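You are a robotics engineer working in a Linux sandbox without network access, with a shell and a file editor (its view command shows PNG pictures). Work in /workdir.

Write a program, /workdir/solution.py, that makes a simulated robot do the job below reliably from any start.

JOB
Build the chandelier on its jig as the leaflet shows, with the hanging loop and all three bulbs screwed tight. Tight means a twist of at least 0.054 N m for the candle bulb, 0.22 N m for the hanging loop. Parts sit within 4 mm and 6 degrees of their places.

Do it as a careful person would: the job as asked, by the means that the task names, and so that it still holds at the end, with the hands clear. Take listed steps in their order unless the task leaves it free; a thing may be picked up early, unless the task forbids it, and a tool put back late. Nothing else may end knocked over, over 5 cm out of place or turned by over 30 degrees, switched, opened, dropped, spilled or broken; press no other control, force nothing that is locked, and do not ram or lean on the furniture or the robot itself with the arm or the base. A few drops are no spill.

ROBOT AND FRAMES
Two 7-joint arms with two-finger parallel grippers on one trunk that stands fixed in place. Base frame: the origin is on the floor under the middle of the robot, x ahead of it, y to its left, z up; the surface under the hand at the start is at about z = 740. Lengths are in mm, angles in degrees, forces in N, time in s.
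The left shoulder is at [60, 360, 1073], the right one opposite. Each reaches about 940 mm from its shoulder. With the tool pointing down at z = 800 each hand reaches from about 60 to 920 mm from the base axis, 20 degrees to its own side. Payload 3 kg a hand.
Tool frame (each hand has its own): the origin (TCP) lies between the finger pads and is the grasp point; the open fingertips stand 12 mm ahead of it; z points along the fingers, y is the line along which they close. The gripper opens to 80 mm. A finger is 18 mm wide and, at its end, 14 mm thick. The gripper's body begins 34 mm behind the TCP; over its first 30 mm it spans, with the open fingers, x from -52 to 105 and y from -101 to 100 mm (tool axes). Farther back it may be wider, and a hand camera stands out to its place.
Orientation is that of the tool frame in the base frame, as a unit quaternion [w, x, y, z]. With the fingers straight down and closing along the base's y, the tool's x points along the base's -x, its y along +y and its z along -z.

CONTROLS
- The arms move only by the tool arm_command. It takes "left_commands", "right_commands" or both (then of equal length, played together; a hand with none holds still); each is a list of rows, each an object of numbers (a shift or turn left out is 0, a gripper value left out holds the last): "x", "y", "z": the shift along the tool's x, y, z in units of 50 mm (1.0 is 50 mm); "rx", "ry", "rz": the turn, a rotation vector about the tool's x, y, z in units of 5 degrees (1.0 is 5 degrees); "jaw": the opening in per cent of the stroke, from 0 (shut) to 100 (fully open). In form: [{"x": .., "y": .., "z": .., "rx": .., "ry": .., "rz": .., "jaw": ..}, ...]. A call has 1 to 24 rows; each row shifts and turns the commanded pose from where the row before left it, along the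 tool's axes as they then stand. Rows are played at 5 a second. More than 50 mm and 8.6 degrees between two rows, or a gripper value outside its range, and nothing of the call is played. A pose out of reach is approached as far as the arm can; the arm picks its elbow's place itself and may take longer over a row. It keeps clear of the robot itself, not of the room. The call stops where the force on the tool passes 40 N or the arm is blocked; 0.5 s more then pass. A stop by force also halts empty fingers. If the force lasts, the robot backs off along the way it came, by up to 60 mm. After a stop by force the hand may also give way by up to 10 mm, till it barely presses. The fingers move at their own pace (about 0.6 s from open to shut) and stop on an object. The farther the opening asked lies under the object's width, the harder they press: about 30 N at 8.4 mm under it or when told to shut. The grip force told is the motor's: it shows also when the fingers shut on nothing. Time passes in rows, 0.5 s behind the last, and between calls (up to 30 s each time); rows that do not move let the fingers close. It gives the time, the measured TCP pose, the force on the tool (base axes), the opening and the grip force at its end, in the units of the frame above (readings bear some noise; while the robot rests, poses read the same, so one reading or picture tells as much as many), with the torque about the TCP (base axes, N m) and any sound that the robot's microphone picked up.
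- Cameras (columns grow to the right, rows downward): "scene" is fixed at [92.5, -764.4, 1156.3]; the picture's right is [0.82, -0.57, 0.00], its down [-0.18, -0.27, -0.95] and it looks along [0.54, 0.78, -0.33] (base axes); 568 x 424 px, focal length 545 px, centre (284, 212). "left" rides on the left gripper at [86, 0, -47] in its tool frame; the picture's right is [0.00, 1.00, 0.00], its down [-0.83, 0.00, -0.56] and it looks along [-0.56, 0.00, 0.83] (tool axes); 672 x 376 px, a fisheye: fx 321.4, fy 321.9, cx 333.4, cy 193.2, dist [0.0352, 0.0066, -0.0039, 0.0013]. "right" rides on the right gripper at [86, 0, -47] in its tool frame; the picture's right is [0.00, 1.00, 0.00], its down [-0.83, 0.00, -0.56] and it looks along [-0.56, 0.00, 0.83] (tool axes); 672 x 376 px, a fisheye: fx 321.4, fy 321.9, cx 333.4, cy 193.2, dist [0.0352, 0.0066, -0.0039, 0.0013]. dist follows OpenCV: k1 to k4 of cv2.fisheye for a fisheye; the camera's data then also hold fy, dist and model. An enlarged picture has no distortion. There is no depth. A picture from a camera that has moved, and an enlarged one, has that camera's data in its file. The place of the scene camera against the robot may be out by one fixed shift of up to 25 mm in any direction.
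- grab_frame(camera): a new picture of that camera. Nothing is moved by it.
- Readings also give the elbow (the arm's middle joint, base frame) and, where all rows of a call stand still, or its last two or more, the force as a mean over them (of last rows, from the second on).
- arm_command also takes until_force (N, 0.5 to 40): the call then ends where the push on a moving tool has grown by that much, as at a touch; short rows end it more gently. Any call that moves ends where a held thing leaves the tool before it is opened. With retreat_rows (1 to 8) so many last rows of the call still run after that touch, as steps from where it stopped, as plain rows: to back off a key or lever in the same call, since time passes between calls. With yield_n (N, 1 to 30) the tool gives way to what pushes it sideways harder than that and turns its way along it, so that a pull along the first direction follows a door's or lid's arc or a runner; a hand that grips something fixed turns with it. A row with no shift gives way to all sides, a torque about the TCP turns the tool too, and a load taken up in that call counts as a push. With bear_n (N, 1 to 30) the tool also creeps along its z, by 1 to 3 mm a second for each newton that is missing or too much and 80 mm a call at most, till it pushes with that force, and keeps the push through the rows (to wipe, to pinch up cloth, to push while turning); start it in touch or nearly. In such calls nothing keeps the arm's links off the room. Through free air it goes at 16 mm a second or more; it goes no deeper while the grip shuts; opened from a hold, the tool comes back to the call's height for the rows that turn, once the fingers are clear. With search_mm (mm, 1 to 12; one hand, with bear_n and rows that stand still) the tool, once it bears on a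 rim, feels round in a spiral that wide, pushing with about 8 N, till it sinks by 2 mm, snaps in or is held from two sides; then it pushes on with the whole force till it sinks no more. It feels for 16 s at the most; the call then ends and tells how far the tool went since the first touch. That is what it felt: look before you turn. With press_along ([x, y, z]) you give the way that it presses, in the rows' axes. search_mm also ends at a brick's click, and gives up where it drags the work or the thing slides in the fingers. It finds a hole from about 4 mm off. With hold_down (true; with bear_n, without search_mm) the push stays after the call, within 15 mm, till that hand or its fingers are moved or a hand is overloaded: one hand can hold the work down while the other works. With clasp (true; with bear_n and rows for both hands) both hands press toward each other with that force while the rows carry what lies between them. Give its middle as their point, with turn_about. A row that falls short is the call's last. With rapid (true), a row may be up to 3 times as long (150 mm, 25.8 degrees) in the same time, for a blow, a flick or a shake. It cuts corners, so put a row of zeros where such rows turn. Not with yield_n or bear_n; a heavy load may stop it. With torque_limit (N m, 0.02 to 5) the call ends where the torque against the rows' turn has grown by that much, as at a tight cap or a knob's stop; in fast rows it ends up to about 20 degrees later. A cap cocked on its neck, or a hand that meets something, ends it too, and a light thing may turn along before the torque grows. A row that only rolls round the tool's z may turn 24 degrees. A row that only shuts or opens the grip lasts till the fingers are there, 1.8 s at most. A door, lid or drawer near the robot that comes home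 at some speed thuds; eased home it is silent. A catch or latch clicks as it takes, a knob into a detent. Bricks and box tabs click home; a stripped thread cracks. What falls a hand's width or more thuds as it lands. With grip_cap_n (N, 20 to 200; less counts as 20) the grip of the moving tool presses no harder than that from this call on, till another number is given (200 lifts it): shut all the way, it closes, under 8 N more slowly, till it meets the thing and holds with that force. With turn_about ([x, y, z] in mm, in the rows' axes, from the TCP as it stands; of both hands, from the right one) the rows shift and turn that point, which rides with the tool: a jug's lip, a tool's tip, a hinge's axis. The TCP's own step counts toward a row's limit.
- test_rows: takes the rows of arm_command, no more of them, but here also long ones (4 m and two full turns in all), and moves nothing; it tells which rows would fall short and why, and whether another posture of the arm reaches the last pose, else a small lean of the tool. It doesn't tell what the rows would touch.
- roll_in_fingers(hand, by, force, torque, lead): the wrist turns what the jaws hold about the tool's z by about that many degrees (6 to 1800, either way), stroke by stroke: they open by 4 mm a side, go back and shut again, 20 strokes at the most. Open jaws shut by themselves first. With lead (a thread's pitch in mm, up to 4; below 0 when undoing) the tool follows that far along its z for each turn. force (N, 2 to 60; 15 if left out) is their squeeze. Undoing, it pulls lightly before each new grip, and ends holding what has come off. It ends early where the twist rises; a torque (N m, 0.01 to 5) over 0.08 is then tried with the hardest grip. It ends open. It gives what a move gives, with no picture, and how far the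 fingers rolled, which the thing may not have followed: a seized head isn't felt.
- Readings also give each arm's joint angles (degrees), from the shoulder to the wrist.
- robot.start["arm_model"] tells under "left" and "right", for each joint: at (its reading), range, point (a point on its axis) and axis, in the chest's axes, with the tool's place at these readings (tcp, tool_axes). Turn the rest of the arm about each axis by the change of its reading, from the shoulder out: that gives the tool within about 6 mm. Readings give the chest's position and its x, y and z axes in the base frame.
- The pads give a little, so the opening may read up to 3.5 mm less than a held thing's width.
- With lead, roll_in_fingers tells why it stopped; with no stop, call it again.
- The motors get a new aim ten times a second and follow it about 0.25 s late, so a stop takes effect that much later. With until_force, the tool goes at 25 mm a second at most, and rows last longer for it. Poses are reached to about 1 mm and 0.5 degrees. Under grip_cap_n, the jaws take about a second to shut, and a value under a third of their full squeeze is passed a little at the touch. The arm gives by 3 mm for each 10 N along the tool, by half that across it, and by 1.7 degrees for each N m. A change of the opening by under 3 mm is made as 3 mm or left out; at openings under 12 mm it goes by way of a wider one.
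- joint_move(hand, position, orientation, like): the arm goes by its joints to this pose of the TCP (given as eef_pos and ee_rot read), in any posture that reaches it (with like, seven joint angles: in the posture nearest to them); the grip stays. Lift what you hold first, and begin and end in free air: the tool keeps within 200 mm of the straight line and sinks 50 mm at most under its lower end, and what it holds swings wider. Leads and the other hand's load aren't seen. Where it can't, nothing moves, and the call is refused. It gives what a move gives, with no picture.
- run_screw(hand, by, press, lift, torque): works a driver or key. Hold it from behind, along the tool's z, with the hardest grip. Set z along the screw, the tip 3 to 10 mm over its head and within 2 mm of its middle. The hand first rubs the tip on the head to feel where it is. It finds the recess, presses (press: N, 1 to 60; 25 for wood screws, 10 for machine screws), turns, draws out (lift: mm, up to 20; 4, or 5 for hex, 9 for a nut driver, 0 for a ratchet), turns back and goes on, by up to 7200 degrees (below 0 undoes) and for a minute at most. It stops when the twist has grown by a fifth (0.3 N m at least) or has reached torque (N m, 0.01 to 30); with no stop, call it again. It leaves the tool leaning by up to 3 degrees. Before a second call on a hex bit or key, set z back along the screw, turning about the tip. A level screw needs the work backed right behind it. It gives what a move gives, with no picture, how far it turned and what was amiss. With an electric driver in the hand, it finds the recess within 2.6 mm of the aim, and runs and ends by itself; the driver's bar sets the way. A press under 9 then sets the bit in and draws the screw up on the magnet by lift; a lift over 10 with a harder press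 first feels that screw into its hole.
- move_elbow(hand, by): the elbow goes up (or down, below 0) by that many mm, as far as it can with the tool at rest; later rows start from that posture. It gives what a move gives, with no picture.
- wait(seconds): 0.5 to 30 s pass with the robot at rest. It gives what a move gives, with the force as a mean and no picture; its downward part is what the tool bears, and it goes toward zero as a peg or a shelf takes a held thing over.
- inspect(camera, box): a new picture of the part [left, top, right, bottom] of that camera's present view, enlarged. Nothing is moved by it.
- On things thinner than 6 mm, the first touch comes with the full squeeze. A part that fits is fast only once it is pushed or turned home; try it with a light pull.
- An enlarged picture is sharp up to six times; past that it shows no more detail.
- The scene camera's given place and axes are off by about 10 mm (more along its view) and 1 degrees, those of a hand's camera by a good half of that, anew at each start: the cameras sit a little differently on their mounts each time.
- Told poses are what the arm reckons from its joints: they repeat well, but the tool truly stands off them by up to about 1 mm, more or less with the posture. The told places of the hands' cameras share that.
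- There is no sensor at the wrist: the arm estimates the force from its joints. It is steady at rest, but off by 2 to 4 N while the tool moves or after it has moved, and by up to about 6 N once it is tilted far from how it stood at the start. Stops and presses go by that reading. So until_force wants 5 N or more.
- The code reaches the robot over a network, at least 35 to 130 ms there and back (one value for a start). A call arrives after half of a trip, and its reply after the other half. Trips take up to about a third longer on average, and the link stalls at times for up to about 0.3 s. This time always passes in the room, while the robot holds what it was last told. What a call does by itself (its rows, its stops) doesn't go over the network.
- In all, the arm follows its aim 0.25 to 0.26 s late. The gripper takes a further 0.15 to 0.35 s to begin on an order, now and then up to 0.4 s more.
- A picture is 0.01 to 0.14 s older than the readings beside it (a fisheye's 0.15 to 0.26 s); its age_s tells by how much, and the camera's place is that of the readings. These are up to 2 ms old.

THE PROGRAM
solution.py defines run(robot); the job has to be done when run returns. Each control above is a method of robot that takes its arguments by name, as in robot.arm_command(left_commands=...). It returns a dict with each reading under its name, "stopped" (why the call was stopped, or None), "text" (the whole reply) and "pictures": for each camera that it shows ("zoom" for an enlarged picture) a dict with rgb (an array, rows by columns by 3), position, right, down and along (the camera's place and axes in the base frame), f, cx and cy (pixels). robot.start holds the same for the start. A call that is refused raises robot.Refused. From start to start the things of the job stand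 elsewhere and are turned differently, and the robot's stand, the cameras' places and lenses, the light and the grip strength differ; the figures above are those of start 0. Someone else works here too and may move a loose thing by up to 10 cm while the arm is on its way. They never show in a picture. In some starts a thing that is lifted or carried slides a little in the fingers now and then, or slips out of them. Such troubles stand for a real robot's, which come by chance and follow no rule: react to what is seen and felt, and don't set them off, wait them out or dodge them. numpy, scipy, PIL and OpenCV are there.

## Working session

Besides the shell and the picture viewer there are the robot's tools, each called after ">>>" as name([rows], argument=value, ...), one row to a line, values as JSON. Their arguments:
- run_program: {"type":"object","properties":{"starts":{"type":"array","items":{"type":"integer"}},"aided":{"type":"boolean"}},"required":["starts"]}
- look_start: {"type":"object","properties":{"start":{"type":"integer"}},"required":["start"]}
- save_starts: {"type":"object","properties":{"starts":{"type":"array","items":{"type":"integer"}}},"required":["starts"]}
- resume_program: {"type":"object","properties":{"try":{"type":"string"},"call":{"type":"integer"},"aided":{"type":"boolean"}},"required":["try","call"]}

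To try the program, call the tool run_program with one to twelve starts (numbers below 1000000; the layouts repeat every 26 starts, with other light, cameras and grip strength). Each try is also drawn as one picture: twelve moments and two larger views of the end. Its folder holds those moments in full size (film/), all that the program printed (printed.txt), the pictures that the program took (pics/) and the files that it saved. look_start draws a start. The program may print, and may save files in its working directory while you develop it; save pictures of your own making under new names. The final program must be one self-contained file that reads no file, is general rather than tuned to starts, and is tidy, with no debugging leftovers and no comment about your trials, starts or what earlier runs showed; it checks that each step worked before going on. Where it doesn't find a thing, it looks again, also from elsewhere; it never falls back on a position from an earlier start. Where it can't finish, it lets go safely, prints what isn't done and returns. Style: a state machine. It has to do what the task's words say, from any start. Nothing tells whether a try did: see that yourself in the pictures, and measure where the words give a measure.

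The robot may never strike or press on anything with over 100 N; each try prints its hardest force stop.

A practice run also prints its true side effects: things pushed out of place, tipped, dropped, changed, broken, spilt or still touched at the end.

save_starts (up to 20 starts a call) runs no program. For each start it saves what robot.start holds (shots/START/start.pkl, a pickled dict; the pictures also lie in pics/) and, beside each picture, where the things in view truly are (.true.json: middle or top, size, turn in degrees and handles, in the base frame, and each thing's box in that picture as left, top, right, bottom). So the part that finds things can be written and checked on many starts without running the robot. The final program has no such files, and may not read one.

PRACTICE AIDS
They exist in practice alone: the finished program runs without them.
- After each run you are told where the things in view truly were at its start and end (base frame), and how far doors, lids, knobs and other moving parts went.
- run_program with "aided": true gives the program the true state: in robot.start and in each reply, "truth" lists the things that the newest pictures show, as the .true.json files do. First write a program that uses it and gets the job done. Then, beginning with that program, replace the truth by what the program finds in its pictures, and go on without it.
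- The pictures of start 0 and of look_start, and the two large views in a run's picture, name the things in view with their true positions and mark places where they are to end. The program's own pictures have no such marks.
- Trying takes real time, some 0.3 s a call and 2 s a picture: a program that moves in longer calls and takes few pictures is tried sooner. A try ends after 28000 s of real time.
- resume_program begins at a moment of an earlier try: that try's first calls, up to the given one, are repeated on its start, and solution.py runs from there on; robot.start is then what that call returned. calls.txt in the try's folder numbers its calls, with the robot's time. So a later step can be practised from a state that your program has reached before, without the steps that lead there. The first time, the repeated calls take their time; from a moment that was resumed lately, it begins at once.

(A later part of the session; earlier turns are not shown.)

>>> run_program(starts=[0], aided=true)

```text
start 0: the program ran to its end; ended at 61 s after 41 calls; force stops 0; side effects: none; picture: runs/033_start0/film.png
truly, at the start (base frame, mm): chandelier arm middle [617.0, 260.0, 803.0], turned -180.0 degrees; brass cup middle [712.0, 140.0, 747.0], turned 62.0 degrees; candle sleeve middle [559.0, 208.0, 765.0], turned 173.0 degrees; glass shade middle [758.0, 26.0, 795.0], turned 4.0 degrees; chandelier arm middle [617.0, 330.0, 803.0], turned -180.0 degrees; brass cup middle [594.0, 505.0, 747.0], turned -76.0 degrees; candle sleeve middle [411.0, -19.0, 765.0], turned 6.0 degrees; glass shade middle [484.0, -97.0, 795.0], turned -119.0 degrees; chandelier arm middle [617.0, 400.0, 803.0], turned -180.0 degrees; brass cup middle [416.0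, 482.0, 747.0], turned 149.0 degrees; candle sleeve middle [477.0, 330.0, 765.0], turned 36.0 degrees; glass shade middle [450.0, -208.0, 795.0], turned 84.0 degrees; hub cover middle [676.0, -363.0, 755.0], turned -179.0 degrees; stem column middle [374.0, -183.0, 777.0], turned -20.0 degrees; brass collar middle [614.0, -80.0, 752.0], turned 87.0 degrees; candle bulb middle [419.0, 96.0, 756.0], turned -26.0 degrees
truly, at the end (base frame, mm): chandelier arm middle [617.0, 260.0, 803.0], turned -180.0 degrees; brass cup middle [712.0, 140.0, 747.0], turned 62.0 degrees; candle sleeve middle [559.0, 208.0, 765.0], turned 173.0 degrees; glass shade middle [758.0, 26.0, 795.0], turned 4.0 degrees; chandelier arm middle [617.0, 330.0, 803.0], turned -180.0 degrees; brass cup middle [594.0, 505.0, 747.0], turned -76.0 degrees; candle sleeve middle [411.0, -19.0, 765.0], turned 6.0 degrees; glass shade middle [484.0, -97.0, 795.0], turned -119.0 degrees; chandelier arm middle [617.0, 400.0, 803.0], turned -180.0 degrees; brass cup middle [416.0, 482.0, 747.0], turned 149.0 degrees; candle sleeve middle [477.0, 330.0, 765.0], turned 36.0 degrees; glass shade middle [450.0, -208.0, 795.0], turned 84.0 degrees; hub cover middle [676.0, -363.0, 755.0], turned -179.0 degrees; stem column middle [374.0, -183.0, 777.0], turned -20.0 degrees; brass collar middle [614.0, -80.0, 752.0], turned 87.0 degrees; candle bulb middle [419.0, 96.0, 756.0], turned -26.0 degrees
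down [560.1  49.6 934.9] [0.8 0.8 0.9] 30.0 []
shut [560.1  49.9 934.8] [0.6 2.1 0.4] 9.9 []
up [ 559.4   49.8 1015. ] [-1.6  2.  -7. ] 9.9 []
table [359.7 179.4 905.3] [-0.2  0.2 -5.4] 9.9 []
open [359.7 179.3 905.3] [-1.2  1.   1.7] 30.0 []
back [560.1  50.4 946.2] [ 0.2  1.6 -4.8] 9.9 []
end [559.3  49.9 999.9] [-1.4  0.7 -0.3] 30.0 []
```

```bash
cd /workdir; wc -l src/*.py; cat src/a_geometry.py src/b_shapes.py
```

```text
   133 src/a_geometry.py
   220 src/b_shapes.py
   259 src/c_vision.py
   201 src/d_arm.py
   112 src/e_room.py
   143 src/f_workshop.py
   146 src/g_calibration.py
   170 src/g_survey.py
   284 src/h_planning.py
   246 src/i_handling.py
   128 src/j_screwing.py
   194 src/k_machine.py
  2236 total
"""Builds the three-light chandelier on its jig, in the order of the leaflet.

Lengths are in mm, angles in degrees, forces in N. Parts are found and measured with the hand
cameras, by fitting the outlines of their known shapes to the pictures.
"""
import math
from collections import Counter, namedtuple
from enum import Enum, auto
from functools import lru_cache, partial
from itertools import product

import cv2
import numpy as np
from scipy import ndimage
from scipy.optimize import least_squares
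from scipy.spatial import Delaunay, cKDTree
from scipy.spatial.transform import Rotation

UP = np.array([0.0, 0.0, 1.0])
HANDS = ("left", "right")


class StepFailed(Exception):
    """A step did not work; it may be tried again."""


class CannotFinish(Exception):
    """The job cannot go on."""


# ---------------------------------------------------------------------------------------------
# Geometry
# ---------------------------------------------------------------------------------------------

def vec(*values):
    return np.array(values, float)


def unit(v):
    v = np.asarray(v, float)
    return v / np.maximum(np.linalg.norm(v, axis=-1, keepdims=True), 1e-9)


def across(v, axis):
    """The direction of what is left of v at right angles to the unit vector `axis`."""
    return unit(v - (v * axis).sum(-1, keepdims=True) * axis)


def turn(rotvec):
    return Rotation.from_rotvec(rotvec, degrees=True).as_matrix()


def turn_of(matrix):
    return Rotation.from_matrix(matrix).as_rotvec(degrees=True)


def rot_x(angle):
    return turn([angle, 0, 0])


def rot_y(angle):
    return turn([0, angle, 0])


def rot_z(angle):
    return turn([0, 0, angle])


def heading(angle):
    return vec(math.cos(math.radians(angle)), math.sin(math.radians(angle)), 0)


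def bearing(v):
    return math.degrees(math.atan2(v[1], v[0]))


def wrap(angle, period=360.0):
    return (angle + period / 2) % period - period / 2


def angle_between(a, b):
    return math.degrees(math.acos(np.clip(unit(a) @ unit(b), -1, 1)))


def aligning(a, b):
    """The least turn that takes direction a to direction b."""
    return turn(unit(np.cross(a, b)) * angle_between(a, b))


def flat_distance(a, b):
    return math.hypot(a[0] - b[0], a[1] - b[1])


class Pose:
    """A place and an orientation; `a * b` chains two poses, `a(points)` maps points."""

    def __init__(self, p=(0, 0, 0), R=None):
        self.p = np.array(p, float)
        self.R = np.eye(3) if R is None else np.array(R, float)

    def __mul__(self, other):
        return Pose(self(other.p), self.R @ other.R)

    def __call__(self, points):
        return np.asarray(points, float) @ self.R.T + self.p

    def inverse(self):
        return Pose(-self.R.T @ self.p, self.R.T)

    def shifted(self, by):
        return Pose(self.p + by, self.R)

    def turned(self, R, about):
        return Pose(about + R @ (self.p - about), R @ self.R)

    def toward(self, other, share):
        return Pose(self.p + share * (other.p - self.p),
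                    turn(share * turn_of(other.R @ self.R.T)) @ self.R)

    @property
    def axis(self):
        return self.R[:, 2]


def small_pose(six):
    return Pose(six[:3], turn(six[3:]))


def tool_rotation(azimuth, tilt=0.0):
    """Fingers down, the camera's side toward `azimuth` and raised by `tilt`."""
    return rot_z(azimuth) @ np.diag([1.0, -1.0, -1.0]) @ rot_y(tilt)


# ---------------------------------------------------------------------------------------------
# Shapes
# ---------------------------------------------------------------------------------------------

def dotted(a, b, spacing):
    count = max(1, round(np.linalg.norm(b - a) / spacing))
    points = a + np.outer((np.arange(count) + 0.5) / count, b - a)
    return points, np.tile(unit(b - a), (count, 1))


def rim(polygon, spacing):
    """Points all round a polygon, its corners among them."""
    return np.concatenate([np.linspace(a, b, math.ceil(np.linalg.norm(b - a) / spacing), False)
                           for a, b in zip(polygon, np.roll(polygon, -1, 0))])


def circle(count):
    around = np.linspace(0, 2 * np.pi, count, False)
    return np.c_[np.cos(around), np.sin(around), 0 * around]


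class Lathe:
    """A solid of revolution about z; its (radius, z) profile runs counter-clockwise."""
    CELL = 0.2

    def __init__(self, profile, creases=(), pose=None):
        self.profile = np.array(profile, float)
        self.creases = creases
        self.pose = pose or Pose()
        self.low = self.profile[:, 1].min() - 1
        cells = (self.profile - [0, self.low]) / self.CELL
        mask = np.zeros(cells.max(0).astype(int)[::-1] + 8, np.uint8)
        cv2.fillPoly(mask, [np.round(cells).astype(np.int32)], 1)
        self.mask = cv2.erode(mask, np.ones((5, 5), np.uint8)) > 0
        step = np.roll(self.profile, -1, 0) - self.profile
        self.normals = unit(np.c_[step[:, 1], -step[:, 0]])

    def contains(self, points):
        row = ((points[..., 2] - self.low) / self.CELL + 0.5).astype(int)
        col = (np.hypot(points[..., 0], points[..., 1]) / self.CELL + 0.5).astype(int)
        rows, cols = self.mask.shape
        return self.mask[np.clip(row, 0, rows - 1), np.clip(col, 0, cols - 1)]

    def surface(self, spacing):
        return np.concatenate([r * circle(math.ceil(2 * np.pi * r / spacing) + 1) + UP * z
                               for r, z in rim(self.profile, spacing)])

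    def outline(self, eye, spacing):
        """Points and tangents of the limbs and creases that face `eye`."""
        found = []
        reach, toward = math.hypot(eye[0], eye[1]), math.atan2(eye[1], eye[0])
        for i, (r, z) in enumerate(self.profile):
            r_next, z_next = self.profile[(i + 1) % len(self.profile)]
            nr, nz = self.normals[i]
            if abs(nr) * reach > 1e-6 and r + r_next > 0:
                cosine = (nr * r - nz * (eye[2] - z)) / (nr * reach)
                for side in (-1, 1) if abs(cosine) < 1 else ():
                    out = heading(math.degrees(toward + side * math.acos(cosine)))
                    found.append(dotted(out * r + UP * z, out * r_next + UP * z_next, spacing))
            if r > 0:
                out = circle(max(8, int(2 * np.pi * r / spacing)))
                before, after = (n[0] * (out @ eye - r) + n[1] * (eye[2] - z) > 0
                                 for n in (self.normals[i - 1], self.normals[i]))
                out = out[before | after if i in self.creases else before ^ after]
                found.append((out * r + UP * z, np.cross(UP, out)))
        return found


class Prism:
    """A convex, counter-clockwise polygon drawn out along z."""

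    def __init__(self, polygon, low, high, pose=None):
        self.polygon = np.array(polygon, float)
        self.low, self.high = low, high
        self.pose = pose or Pose()
        step = np.roll(self.polygon, -1, 0) - self.polygon
        self.normals = unit(np.c_[step[:, 1], -step[:, 0]])
        self.offsets = (self.normals * self.polygon).sum(1)

    def contains(self, points):
        within = (points[..., :2] @ self.normals.T < self.offsets - 0.4).all(-1)
        return within & (points[..., 2] > self.low + 0.4) & (points[..., 2] < self.high - 0.4)

    def surface(self, spacing):
        edge = rim(self.polygon, spacing)
        lines = [np.arange(low, high, spacing) for low, high in zip(edge.min(0), edge.max(0))]
        face = np.stack(np.meshgrid(*lines), -1).reshape(-1, 2)
        face = face[(face @ self.normals.T < self.offsets - 1).all(1)]
        levels = np.linspace(self.low, self.high, math.ceil((self.high - self.low) / spacing) + 1)
        layers = [(edge, z) for z in levels] + [(face, self.low), (face, self.high)]
        return np.concatenate([np.c_[flat, np.full(len(flat), z)] for flat, z in layers])

    def outline(self, eye, spacing):
        found = []
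        facing = self.normals @ eye[:2] > self.offsets
        for i, a in enumerate(self.polygon):
            b = self.polygon[(i + 1) % len(self.polygon)]
            if facing[i] != facing[i - 1]:
                found.append(dotted(vec(*a, self.low), vec(*a, self.high), spacing))
            for z, seen in ((self.low, eye[2] < self.low), (self.high, eye[2] > self.high)):
                if seen != facing[i]:
                    found.append(dotted(vec(*a, z), vec(*b, z), spacing))
        return found


class Shape:
    """Solids joined into one part. `bare` solids only hide things and give no edges."""

    def __init__(self, *solids, bare=(), clear=False):
        self.solids, self.bare, self.clear = solids, bare, clear
        self.surfaces = {}
        points = self.surface(8)
        self.middle = (points.min(0) + points.max(0)) / 2
        self.radius = np.linalg.norm(points - self.middle, axis=1).max()

    def surface(self, spacing):
        if spacing not in self.surfaces:
            self.surfaces[spacing] = np.concatenate([solid.pose(solid.surface(spacing))
                                                     for solid in (*self.solids, *self.bare)])
        return self.surfaces[spacing]

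    def hides(self, points):
        hidden = np.zeros(points.shape[:-1], bool)
        for solid in (*self.solids, *self.bare):
            hidden |= solid.contains(solid.pose.inverse()(points))
        return hidden

    def outline(self, eye, spacing):
        points, tangents = [], []
        for solid in self.solids:
            for p, t in solid.outline(solid.pose.inverse()(eye), spacing):
                points.append(solid.pose(p))
                tangents.append(t @ solid.pose.R.T)
        return np.concatenate(points), np.concatenate(tangents)


def tube(inner, outer, height, creases=(3,)):
    return Lathe([(inner, 0), (outer, 0), (outer, height), (inner, height)], creases)


def rod(a, b, radius):
    a, b = np.array(a, float), np.array(b, float)
    length = np.linalg.norm(b - a)
    return Lathe([(0, 0), (radius, 0), (radius, length), (0, length)],
                 pose=Pose(a, aligning(UP, b - a)))


def block(x, y, z):
    return Prism([(x[0], y[0]), (x[1], y[0]), (x[1], y[1]), (x[0], y[1])], *z)


def torus(radius, thickness, pose):
    return Lathe(thickness * circle(12)[:, :2] + [radius, 0], pose=pose)


ALONG_X = Pose(R=[[0, 0, 1], [1, 0, 0], [0, 1, 0]])


def fingers(width):
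    """The two fingers in the tool's frame."""
    edge = width / 2
    sections = ([(0, -9), (14, -9), (14, 10), (0, 10)],
                [(18, -27), (26, -27), (14, -9), (8, -9)],
                [(12, -45), (26, -45), (26, -27), (12, -27)])
    solids = []
    for section in sections:
        solids.append(Prism([(edge + y, z) for y, z in section], -10.5, 10.5, ALONG_X))
        solids.append(Prism([(-edge - y, z) for y, z in section[::-1]], -10.5, 10.5, ALONG_X))
    return Shape(*solids)


GRIPPER = Shape(
    Prism([(-34, -21), (-34, 21), (-50, 30), (-112, 33), (-112, -33), (-50, -30)], -103, 103,
          Pose(R=[[0, 1, 0], [0, 0, 1], [1, 0, 0]])),
    block((-53, -30), (-19, 19), (-83, -41)),
    block((71, 109), (-15, 15), (-86, -43)),
    block((28, 80), (-13, 13), (-102, -68)),
    rod((0, 0, -250), (0, 0, -110), 47))

# The forearm's frame lies in the wrist; y points to the robot's middle and z away from the elbow.
FOREARM_LINK = Shape(
    rod((0, -60, 0), (0, 133, 0), 54),
    Prism([(-60, 0), (-60, -280), (70, -280), (120, -160), (133, 0)], -54, 54, ALONG_X))

# The jig's frame lies on the table under the stem; a part's frame lies in its foot.
HUB_TOP, POCKET_RADIUS, STEM_TOP = 58.0, 24.0, 213.0
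ARM_SPAN, POST_TOP, POST_SEAT = 100.0, 110.0, 55.0

PLATE, NEST = block((-64, 64), (-74, 74), (0, 12)), rod((0, 0, 0), (0, 0, 40), 50)
HEXAGON = Prism([46.19 * heading(30 + 60 * i)[:2] for i in range(6)], 28, HUB_TOP)
STEM = Lathe([(0, HUB_TOP), (5, HUB_TOP), (5, STEM_TOP - 17), (4.8, STEM_TOP - 16),
              (4.8, STEM_TOP - 0.8), (4, STEM_TOP), (0, STEM_TOP)])
POST = Lathe([(0, 42), (4, 42), (13, 50), (13, POST_SEAT), (8.9, POST_SEAT), (8.9, 95.7),
              (8.9, 108), (7.9, POST_TOP), (6.7, POST_TOP), (6.7, 98), (0, 98)], (5, 8))
PEG = block((-ARM_SPAN - 7, -ARM_SPAN + 7), (-7, 7), (15, 48))
ARM_BENDS = ([(0, 44), (0, 20)], [(-16, 5), (-38, 5)], [(-51, 14), (-65, 34)], [(-76, 41), (-93, 41)])

SHAPES = {
    "jig": Shape(PLATE, HEXAGON, STEM, bare=(NEST,)),
    "hub": Shape(HEXAGON, STEM, bare=(PLATE, NEST)),
    "rack": Shape(block((-117, -83), (-97, 97), (0, 38)), block((-38, -18), (-97, 97), (0, 8))),
    "strip": Shape(block((-20, 20), (-95, 95), (0, 15))),
    "leaflet": Shape(Prism([(0, -210), (2, -210), (2, 210), (0, 210)], 4, 305, Pose(R=rot_y(29.5)))),
    "arm": Shape(POST, PEG, *(rod((a[0], 0, a[1]), (b[0], 0, b[1]), 4.2) for a, b in ARM_BENDS)),
    "cover": Shape(Lathe([(5.5, 0), (41, 0), (41, 1.7), (35, 8.4), (24, 13.9), (12, 16.4), (12, 30),
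                          (5.5, 30)], (6, 7))),
    "column": Shape(tube(5.5, 11, 75)),
    "collar": Shape(Lathe([(6.5, 0), (10, 0), (15, 3), (18, 8), (18, 16), (15, 21), (10, 24),
                           (6.5, 24)], (7,))),
    "loop": Shape(Lathe([(6.6, 0), (13, 0), (13, 14.2), (11, 18.2), (0, 18.2), (0, 13), (5.3, 13),
                         (5.3, 1.3)], (0, 1, 7)), torus(14, 3, Pose((0, 0, 33.4), rot_y(90)))),
    "cup": Shape(Lathe([(9.4, 0), (29, 0), (30, 1), (30, 13.8), (29.8, 13.8), (27.8, 3.4),
                        (9.4, 3.4)], (3, 6))),
    "sleeve": Shape(Lathe([(9.3, 0), (12.5, 0), (12.5, 51), (10.3, 51), (9.3, 50)], (2, 4))),
    "bulb": Shape(Lathe([(0, 0), (3, 0), (5.3, 2), (5.3, 14), (6.6, 14), (9.3, 20), (14, 29),
                         (16, 36.5), (16, 47), (13.3, 56), (7.5, 62), (2, 64), (0, 64)], (1,))),
    "shade": Shape(Lathe([(0, 0), (27, 0), (27, 110), (0, 110)]), clear=True),
}
```

```bash
cd /workdir; cat src/d_arm.py src/e_room.py
```

```text
# ---------------------------------------------------------------------------------------------
# Arms
# ---------------------------------------------------------------------------------------------

UPPER_ARM, FOREARM, WRIST_OFFSET, HAND_LENGTH = 326.6, 392.8, 88.0, 207.0
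FULL_SPAN, STROKE = 712.0, 80.0
ROLL_RANGE = (-203.0, 113.0)
CAMERA = Pose((86, 0, -47), rot_y(-34.15) @ rot_z(90))
PIXELS_PER_MM = 5.0

Posture = namedtuple("Posture", "wrist elbow axes span bend roll")


def stack(poses):
    return np.array([pose.p for pose in poses]), np.array([pose.R for pose in poses])


@lru_cache(maxsize=None)
def hand_surface(width):
    """Points on the gripper, in the tool's frame."""
    return np.concatenate([GRIPPER.surface(11), fingers(width).surface(5) + 2 * UP])


class Arm:
    """One arm with its gripper and its camera. Both arms share the latest readings."""

    def __init__(self, robot, name, readings):
        self.robot, self.name, self.readings = robot, name, readings
        self.side = 1 if name == "left" else -1
        chest = Pose(readings["chest position"], np.array(readings["chest axes"]).T)
        self.model = readings["arm_model"][name]
        self.shoulder = chest(self.model["point"][0])
        self.fisheye = readings["pictures"][name]
        self.mount, self.bias = Pose(), np.zeros(3)
        self.aim = self.pose
        self.load = self.grip = self.held_width = None
        self.parked = self.calibrated = False
        self.lane = (-np.inf, np.inf)
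        self.trying, self.failures = None, []
        self.swivel = 0.0

    def read(self, what):
        return np.array(self.readings[f"{self.name}_{what}"], float)

    @property
    def pose(self):
        w, x, y, z = self.read("ee_rot")
        return Pose(self.read("eef_pos") - self.bias, Rotation.from_quat([x, y, z, w]).as_matrix())

    @property
    def width(self):
        return float(self.read("grip_width"))

    def take(self, part):
        self.load, self.grip, self.held_width = part, self.pose.inverse() * part.pose, self.width

    def holds(self):
        return self.width > max(self.held_width - 8, 0.5 * self.held_width)

    def surface(self):
        """Points on the gripper and on what it holds, in the tool's frame."""
        held = [self.grip(self.load.shape.surface(6))] if self.load else []
        return np.concatenate([hand_surface(round(self.width)), *held])

    def posture(self, places, rotations):
        """How the arm stands, elbow up, for arrays of tool places and orientations."""
        along, swivel = rotations[:, :, 2], math.radians(self.side * self.swivel)
        flange = places - HAND_LENGTH * along
        back = inward = across(self.shoulder - flange, along)
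        for _ in range(5):
            wrist = flange + WRIST_OFFSET * back
            span = np.linalg.norm(wrist - self.shoulder, axis=1, keepdims=True)
            out = (wrist - self.shoulder) / span
            upward = across(UP, out)
            upward = math.cos(swivel) * upward + math.sin(swivel) * np.cross(upward, out)
            foot = (UPPER_ARM ** 2 - FOREARM ** 2 + span ** 2) / (2 * span)
            rise = np.sqrt(np.maximum(UPPER_ARM ** 2 - foot ** 2, 0))
            elbow = self.shoulder + foot * out + rise * upward
            line = unit(wrist - elbow)
            forearm = 0.978 * line - 0.21 * across(upward, line)
            steep = np.clip(8 * ((forearm * along).sum(1, keepdims=True) - 0.92), 0, None)
            back = across(steep * inward - forearm, along)
        bend = np.degrees(np.arctan2(-(forearm * back).sum(1), (forearm * along).sum(1)))
        x, y = ((back * rotations[:, :, i]).sum(1) for i in (0, 1))
        roll = wrap(self.side * np.degrees(np.arctan2(y, x)) + 45) - 45
        hinge = self.side * np.cross(back, along)
        axes = np.stack([np.cross(hinge, forearm), hinge, forearm], 1)
        return Posture(wrist, elbow, axes, span[:, 0], bend, roll)

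    def strain(self, poses):
        """For each tool pose a cost that grows toward the joints' limits; infinite past them."""
        posture = self.posture(*stack(poses))
        slack = np.min([(FULL_SPAN - posture.span) / 25, (posture.span - 230) / 60,
                        (posture.bend + 15) / 20, (165 - posture.bend) / 20,
                        (posture.roll - ROLL_RANGE[0]) / 15, (ROLL_RANGE[1] - posture.roll) / 15], 0)
        return np.where(slack < 0, np.inf, 3 * np.exp(-np.abs(slack)) + posture.span / 1000)

    def misgivings(self, poses):
        """For each tool pose a cost for being like those at which a step has failed."""
        places, rotations = stack(poses)
        return sum(6.0 * ((np.linalg.norm(places - failed.p, axis=1) < 25)
                          & ((rotations * failed.R).sum((1, 2)) > 2.8)) for failed in self.failures)

    def call(self, control, **arguments):
        reply = getattr(self.robot, control)(**arguments)
        self.readings.update({key: value for key, value in reply.items() if key != "pictures"})
        return reply

    def rows(self, start, waypoints, shift=45.0, swing=8.0):
        rows = []
        for goal in waypoints:
            size = max(np.linalg.norm(goal.p - start.p) / shift,
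                       np.linalg.norm(turn_of(goal.R @ start.R.T)) / swing)
            count = max(1, math.ceil(size))
            steps = [start.toward(goal, i / count) for i in range(count + 1)]
            for before, after in zip(steps, steps[1:]):
                step = before.inverse() * after
                values = (*step.p / 50, *turn_of(step.R) / 5)
                rows.append(dict(zip(("x", "y", "z", "rx", "ry", "rz"), map(float, values))))
            start = goal
        return rows

    def play(self, rows, **options):
        """Plays rows; returns why they were stopped, if they were."""
        for first in range(0, len(rows), 24):
            commands = {f"{self.name}_commands": rows[first:first + 24]}
            stopped = self.call("arm_command", **commands, **options)["stopped"]
            if stopped:
                return stopped
        return None

    def reaches(self, waypoints):
        rows = self.rows(self.aim, waypoints, 1000.0, 40.0)
        if len(rows) > 24:
            rows = self.rows(self.aim, waypoints[::-math.ceil(len(rows) / 20)][::-1], 1000.0, 60.0)
        reply = self.robot.test_rows(**{f"{self.name}_commands": rows})
        return "fall short" not in reply["text"]

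    def feel(self, *waypoints, shift=45.0, swing=8.0, **options):
        """Moves through the waypoints; returns why the move was stopped, if it was."""
        stopped = self.play(self.rows(self.aim, waypoints, shift, swing), **options)
        strayed = np.linalg.norm(self.pose.p - waypoints[-1].p) > 3
        twisted = np.linalg.norm(turn_of(self.pose.R @ waypoints[-1].R.T)) > 2
        self.aim = self.pose if stopped or strayed or twisted else waypoints[-1]
        return stopped

    def move(self, *waypoints, **options):
        stopped = self.feel(*waypoints, **options)
        if stopped or np.linalg.norm(self.pose.p - waypoints[-1].p) > 6:
            raise StepFailed(f"the {self.name} arm did not get through: {stopped or 'out of reach'}")

    def tool_at(self, angles):
        """The tool's pose in the chest's frame, for these joint angles."""
        model, pose = self.model, Pose()
        for angle, at, point, axis in zip(angles, model["at"], model["point"], model["axis"]):
            pose = pose * Pose().turned(turn(vec(*axis) * (angle - at)), vec(*point))
        return pose * Pose(model["tcp"], np.transpose(model["tool_axes"]))

    def raise_elbow(self, slack):
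        """Rows let the elbow drift sideways; this takes it back up while the tool stays put."""
        angles = self.read("joint angles")
        if abs(angles[2]) < slack:
            return
        here = self.tool_at(angles).inverse()
        place = {"position": list(self.read("eef_pos")), "orientation": list(self.read("ee_rot"))}

        def gaps(trial, swivel):
            error = here * self.tool_at(trial)
            return np.r_[error.p, 5 * turn_of(error.R), trial[2] - swivel]

        for swivel in np.linspace(angles[2], 0, math.ceil(abs(angles[2]) / 20) + 1)[1:]:
            angles = least_squares(gaps, angles, args=(swivel,)).x
            self.call("joint_move", hand=self.name, like=list(angles), **place)
        self.aim = self.pose

    def settle(self, seconds=0.5):
        self.call("wait", seconds=seconds)

    def jaw(self, width, **options):
        self.play([{"jaw": float(np.clip(100 * width / STROKE, 0, 100))}], **options)

    def view(self, data):
        return View(data, self.mount, self.pose, self.width, self.bias)

    def frame(self):
        return self.view(self.call("grab_frame", camera=self.name)["pictures"][self.name])

    def zoom(self, points, margin):
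        """An enlarged picture of these points and of `margin` mm around them."""
        lens = Lens(self.fisheye, self.pose * CAMERA * self.mount)
        uv = lens.project(points)
        distance = np.linalg.norm(np.mean(points, 0) - lens.pose.p)
        border = margin * lens.f / distance
        middle = (uv.min(0) + uv.max(0)) / 2
        half = np.maximum((uv.max(0) - uv.min(0)) / 2 + border, 30)
        low, high = np.maximum(middle - half, 0), np.minimum(middle + half, lens.size)
        if (high - low).min() < 20:
            raise StepFailed("the place is out of the camera's sight")
        box = [int(value) for value in (*low, *high)]
        data = self.call("inspect", camera=self.name, box=box)["pictures"]["zoom"]
        return self.view(shrunk(data, min(1.0, PIXELS_PER_MM * distance / data["f"])))
# ---------------------------------------------------------------------------------------------
# Keeping clear of things
# ---------------------------------------------------------------------------------------------

TIGHT = 40.0


class Thing:
    """Something on the table or in a hand, with its shape and its last known pose."""

    def __init__(self, kind, pose, shape=None):
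        self.kind, self.pose = kind, pose
        self.shape = shape or SHAPES[kind]

    def surface(self, spacing):
        return self.pose(self.shape.surface(spacing))


class Relief:
    """The height of what stands over each spot of the table, widened by several margins."""
    CELL, CORNER, SIZE = 2.0, vec(0, -1000), (650, 1000)
    MARGINS, COSTS = (2.5, 5, 9, 14, 22), (np.inf, TIGHT, 5, 1.5, 0.5, 0)
    LINK = FOREARM_LINK.surface(14)[~FOREARM_LINK.hides(FOREARM_LINK.surface(14))]

    def __init__(self, table, clouds):
        self.table = table
        self.height = np.zeros(self.SIZE, np.float32)
        for cloud in clouds:
            np.maximum.at(self.height.ravel(), self.cells(cloud), cloud[:, 2])
        self.widened = {}

    def cells(self, points):
        index = [((points[..., i] - self.CORNER[i]) / self.CELL + 0.5).astype(int) for i in (0, 1)]
        return np.ravel_multi_index(index, self.SIZE, mode="clip")

    def widen(self, margin):
        if margin not in self.widened:
            line = np.arange(-int(margin / self.CELL), int(margin / self.CELL) + 1) * self.CELL
            disc = (np.hypot(*np.meshgrid(line, line)) <= margin + 0.5).astype(np.uint8)
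            self.widened[margin] = cv2.dilate(self.height, disc).ravel() + 0.6 * margin
        return self.widened[margin]

    def over(self, points, margin):
        return self.widen(margin)[self.cells(points)]

    def swept(self, arm, poses, surface):
        """The hand's points and those of wrist and forearm, for each of the tool poses."""
        places, rotations = stack(poses)
        posture = arm.posture(places, rotations)
        hand = surface @ rotations.transpose(0, 2, 1) + places[:, None]
        return np.concatenate([hand, self.LINK @ posture.axes + posture.wrist[:, None]], 1)

    def crowding(self, arm, poses, surface):
        """For each tool pose a cost that grows near things. Straight up from it is free, too."""
        costs = arm.strain(poses)
        able = np.flatnonzero(np.isfinite(costs))
        if len(able):
            points = self.swept(arm, [poses[i] for i in able], surface)
            cells, heights = self.cells(points), points[..., 2].astype(np.float32)
            free = sum((self.widen(margin)[cells] < heights).all(1) for margin in self.MARGINS)
            costs[able] += np.array(self.COSTS)[free]
            gap = np.clip(0.15 * (np.linalg.norm(surface, axis=1) - 50), 0.5, None)
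            grounded = (heights[:, :len(surface)] < self.table + gap).any(1)
            astray = ((points[..., 1] < arm.lane[0]) | (points[..., 1] > arm.lane[1])).any(1)
            costs[able[grounded | astray]] = np.inf
        return costs + arm.misgivings(poses)

    def lifts(self, arm, poses, surface, margin):
        """How far each tool pose has to rise to pass over everything."""
        points = self.swept(arm, poses, surface)
        ground = np.maximum(self.over(points, margin), self.table + margin)
        return (ground - points[..., 2]).max(1)


def lean_and_azimuth(arm, pose, roll=None):
    """Splits a tool orientation; the azimuth is the one that the wrist's last joint can take."""
    lean = aligning(-UP, pose.axis)
    azimuth = bearing((lean.T @ pose.R)[:, 0])
    roll = arm.posture(*stack([pose])).roll[0] if roll is None else roll
    near = 180 + wrap(bearing(arm.shoulder - pose.p) - 180) + arm.side * roll
    return vec(*turn_of(lean), near + wrap(azimuth - near))


def upper_hull(values):
    """The lowest line over the values that rises once and then falls."""
    return np.minimum(np.maximum.accumulate(values), np.maximum.accumulate(values[::-1])[::-1])


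def routes(arm, goal, relief):
    """Ways that rise, pass over all things and end straight above the goal; best first."""
    start, surface = arm.aim, arm.surface()
    first = np.r_[start.p, lean_and_azimuth(arm, start, arm.read("joint angles")[6])]
    last = np.r_[goal.p, lean_and_azimuth(arm, goal)]

    def drawn_in(state, by):
        inward = heading(bearing(arm.shoulder - state[:3]))
        return state + np.r_[by * inward, 0, 0, 0, 0]

    for margin in (22, 14, 9):
        for pull in (0, 60, 140, -100):
            stations = [first, drawn_in(first, pull), drawn_in(last, pull), last]
            states = [first]
            for a, b in zip(stations, stations[1:]):
                count = math.ceil(max(np.linalg.norm((b - a)[:2]) / 14, np.linalg.norm((b - a)[3:]) / 4))
                states += list(np.linspace(a, b, count + 1)[1:])
            poses = [Pose(s[:3], turn(s[3:6]) @ tool_rotation(s[6])) for s in states + [last]]
            lifts = np.maximum(relief.lifts(arm, poses, surface, margin), 0)
            heights = upper_hull(np.array([pose.p[2] for pose in poses]) + lifts)
            heights = ndimage.maximum_filter1d(heights, 3)
            poses = [Pose((*pose.p[:2], z), pose.R) for pose, z in zip(poses, heights)]
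            if np.isfinite(arm.strain(poses[1:])).all():
                yield [poses[0], *poses[:-1:2], poses[-1], poses[-1]]
```

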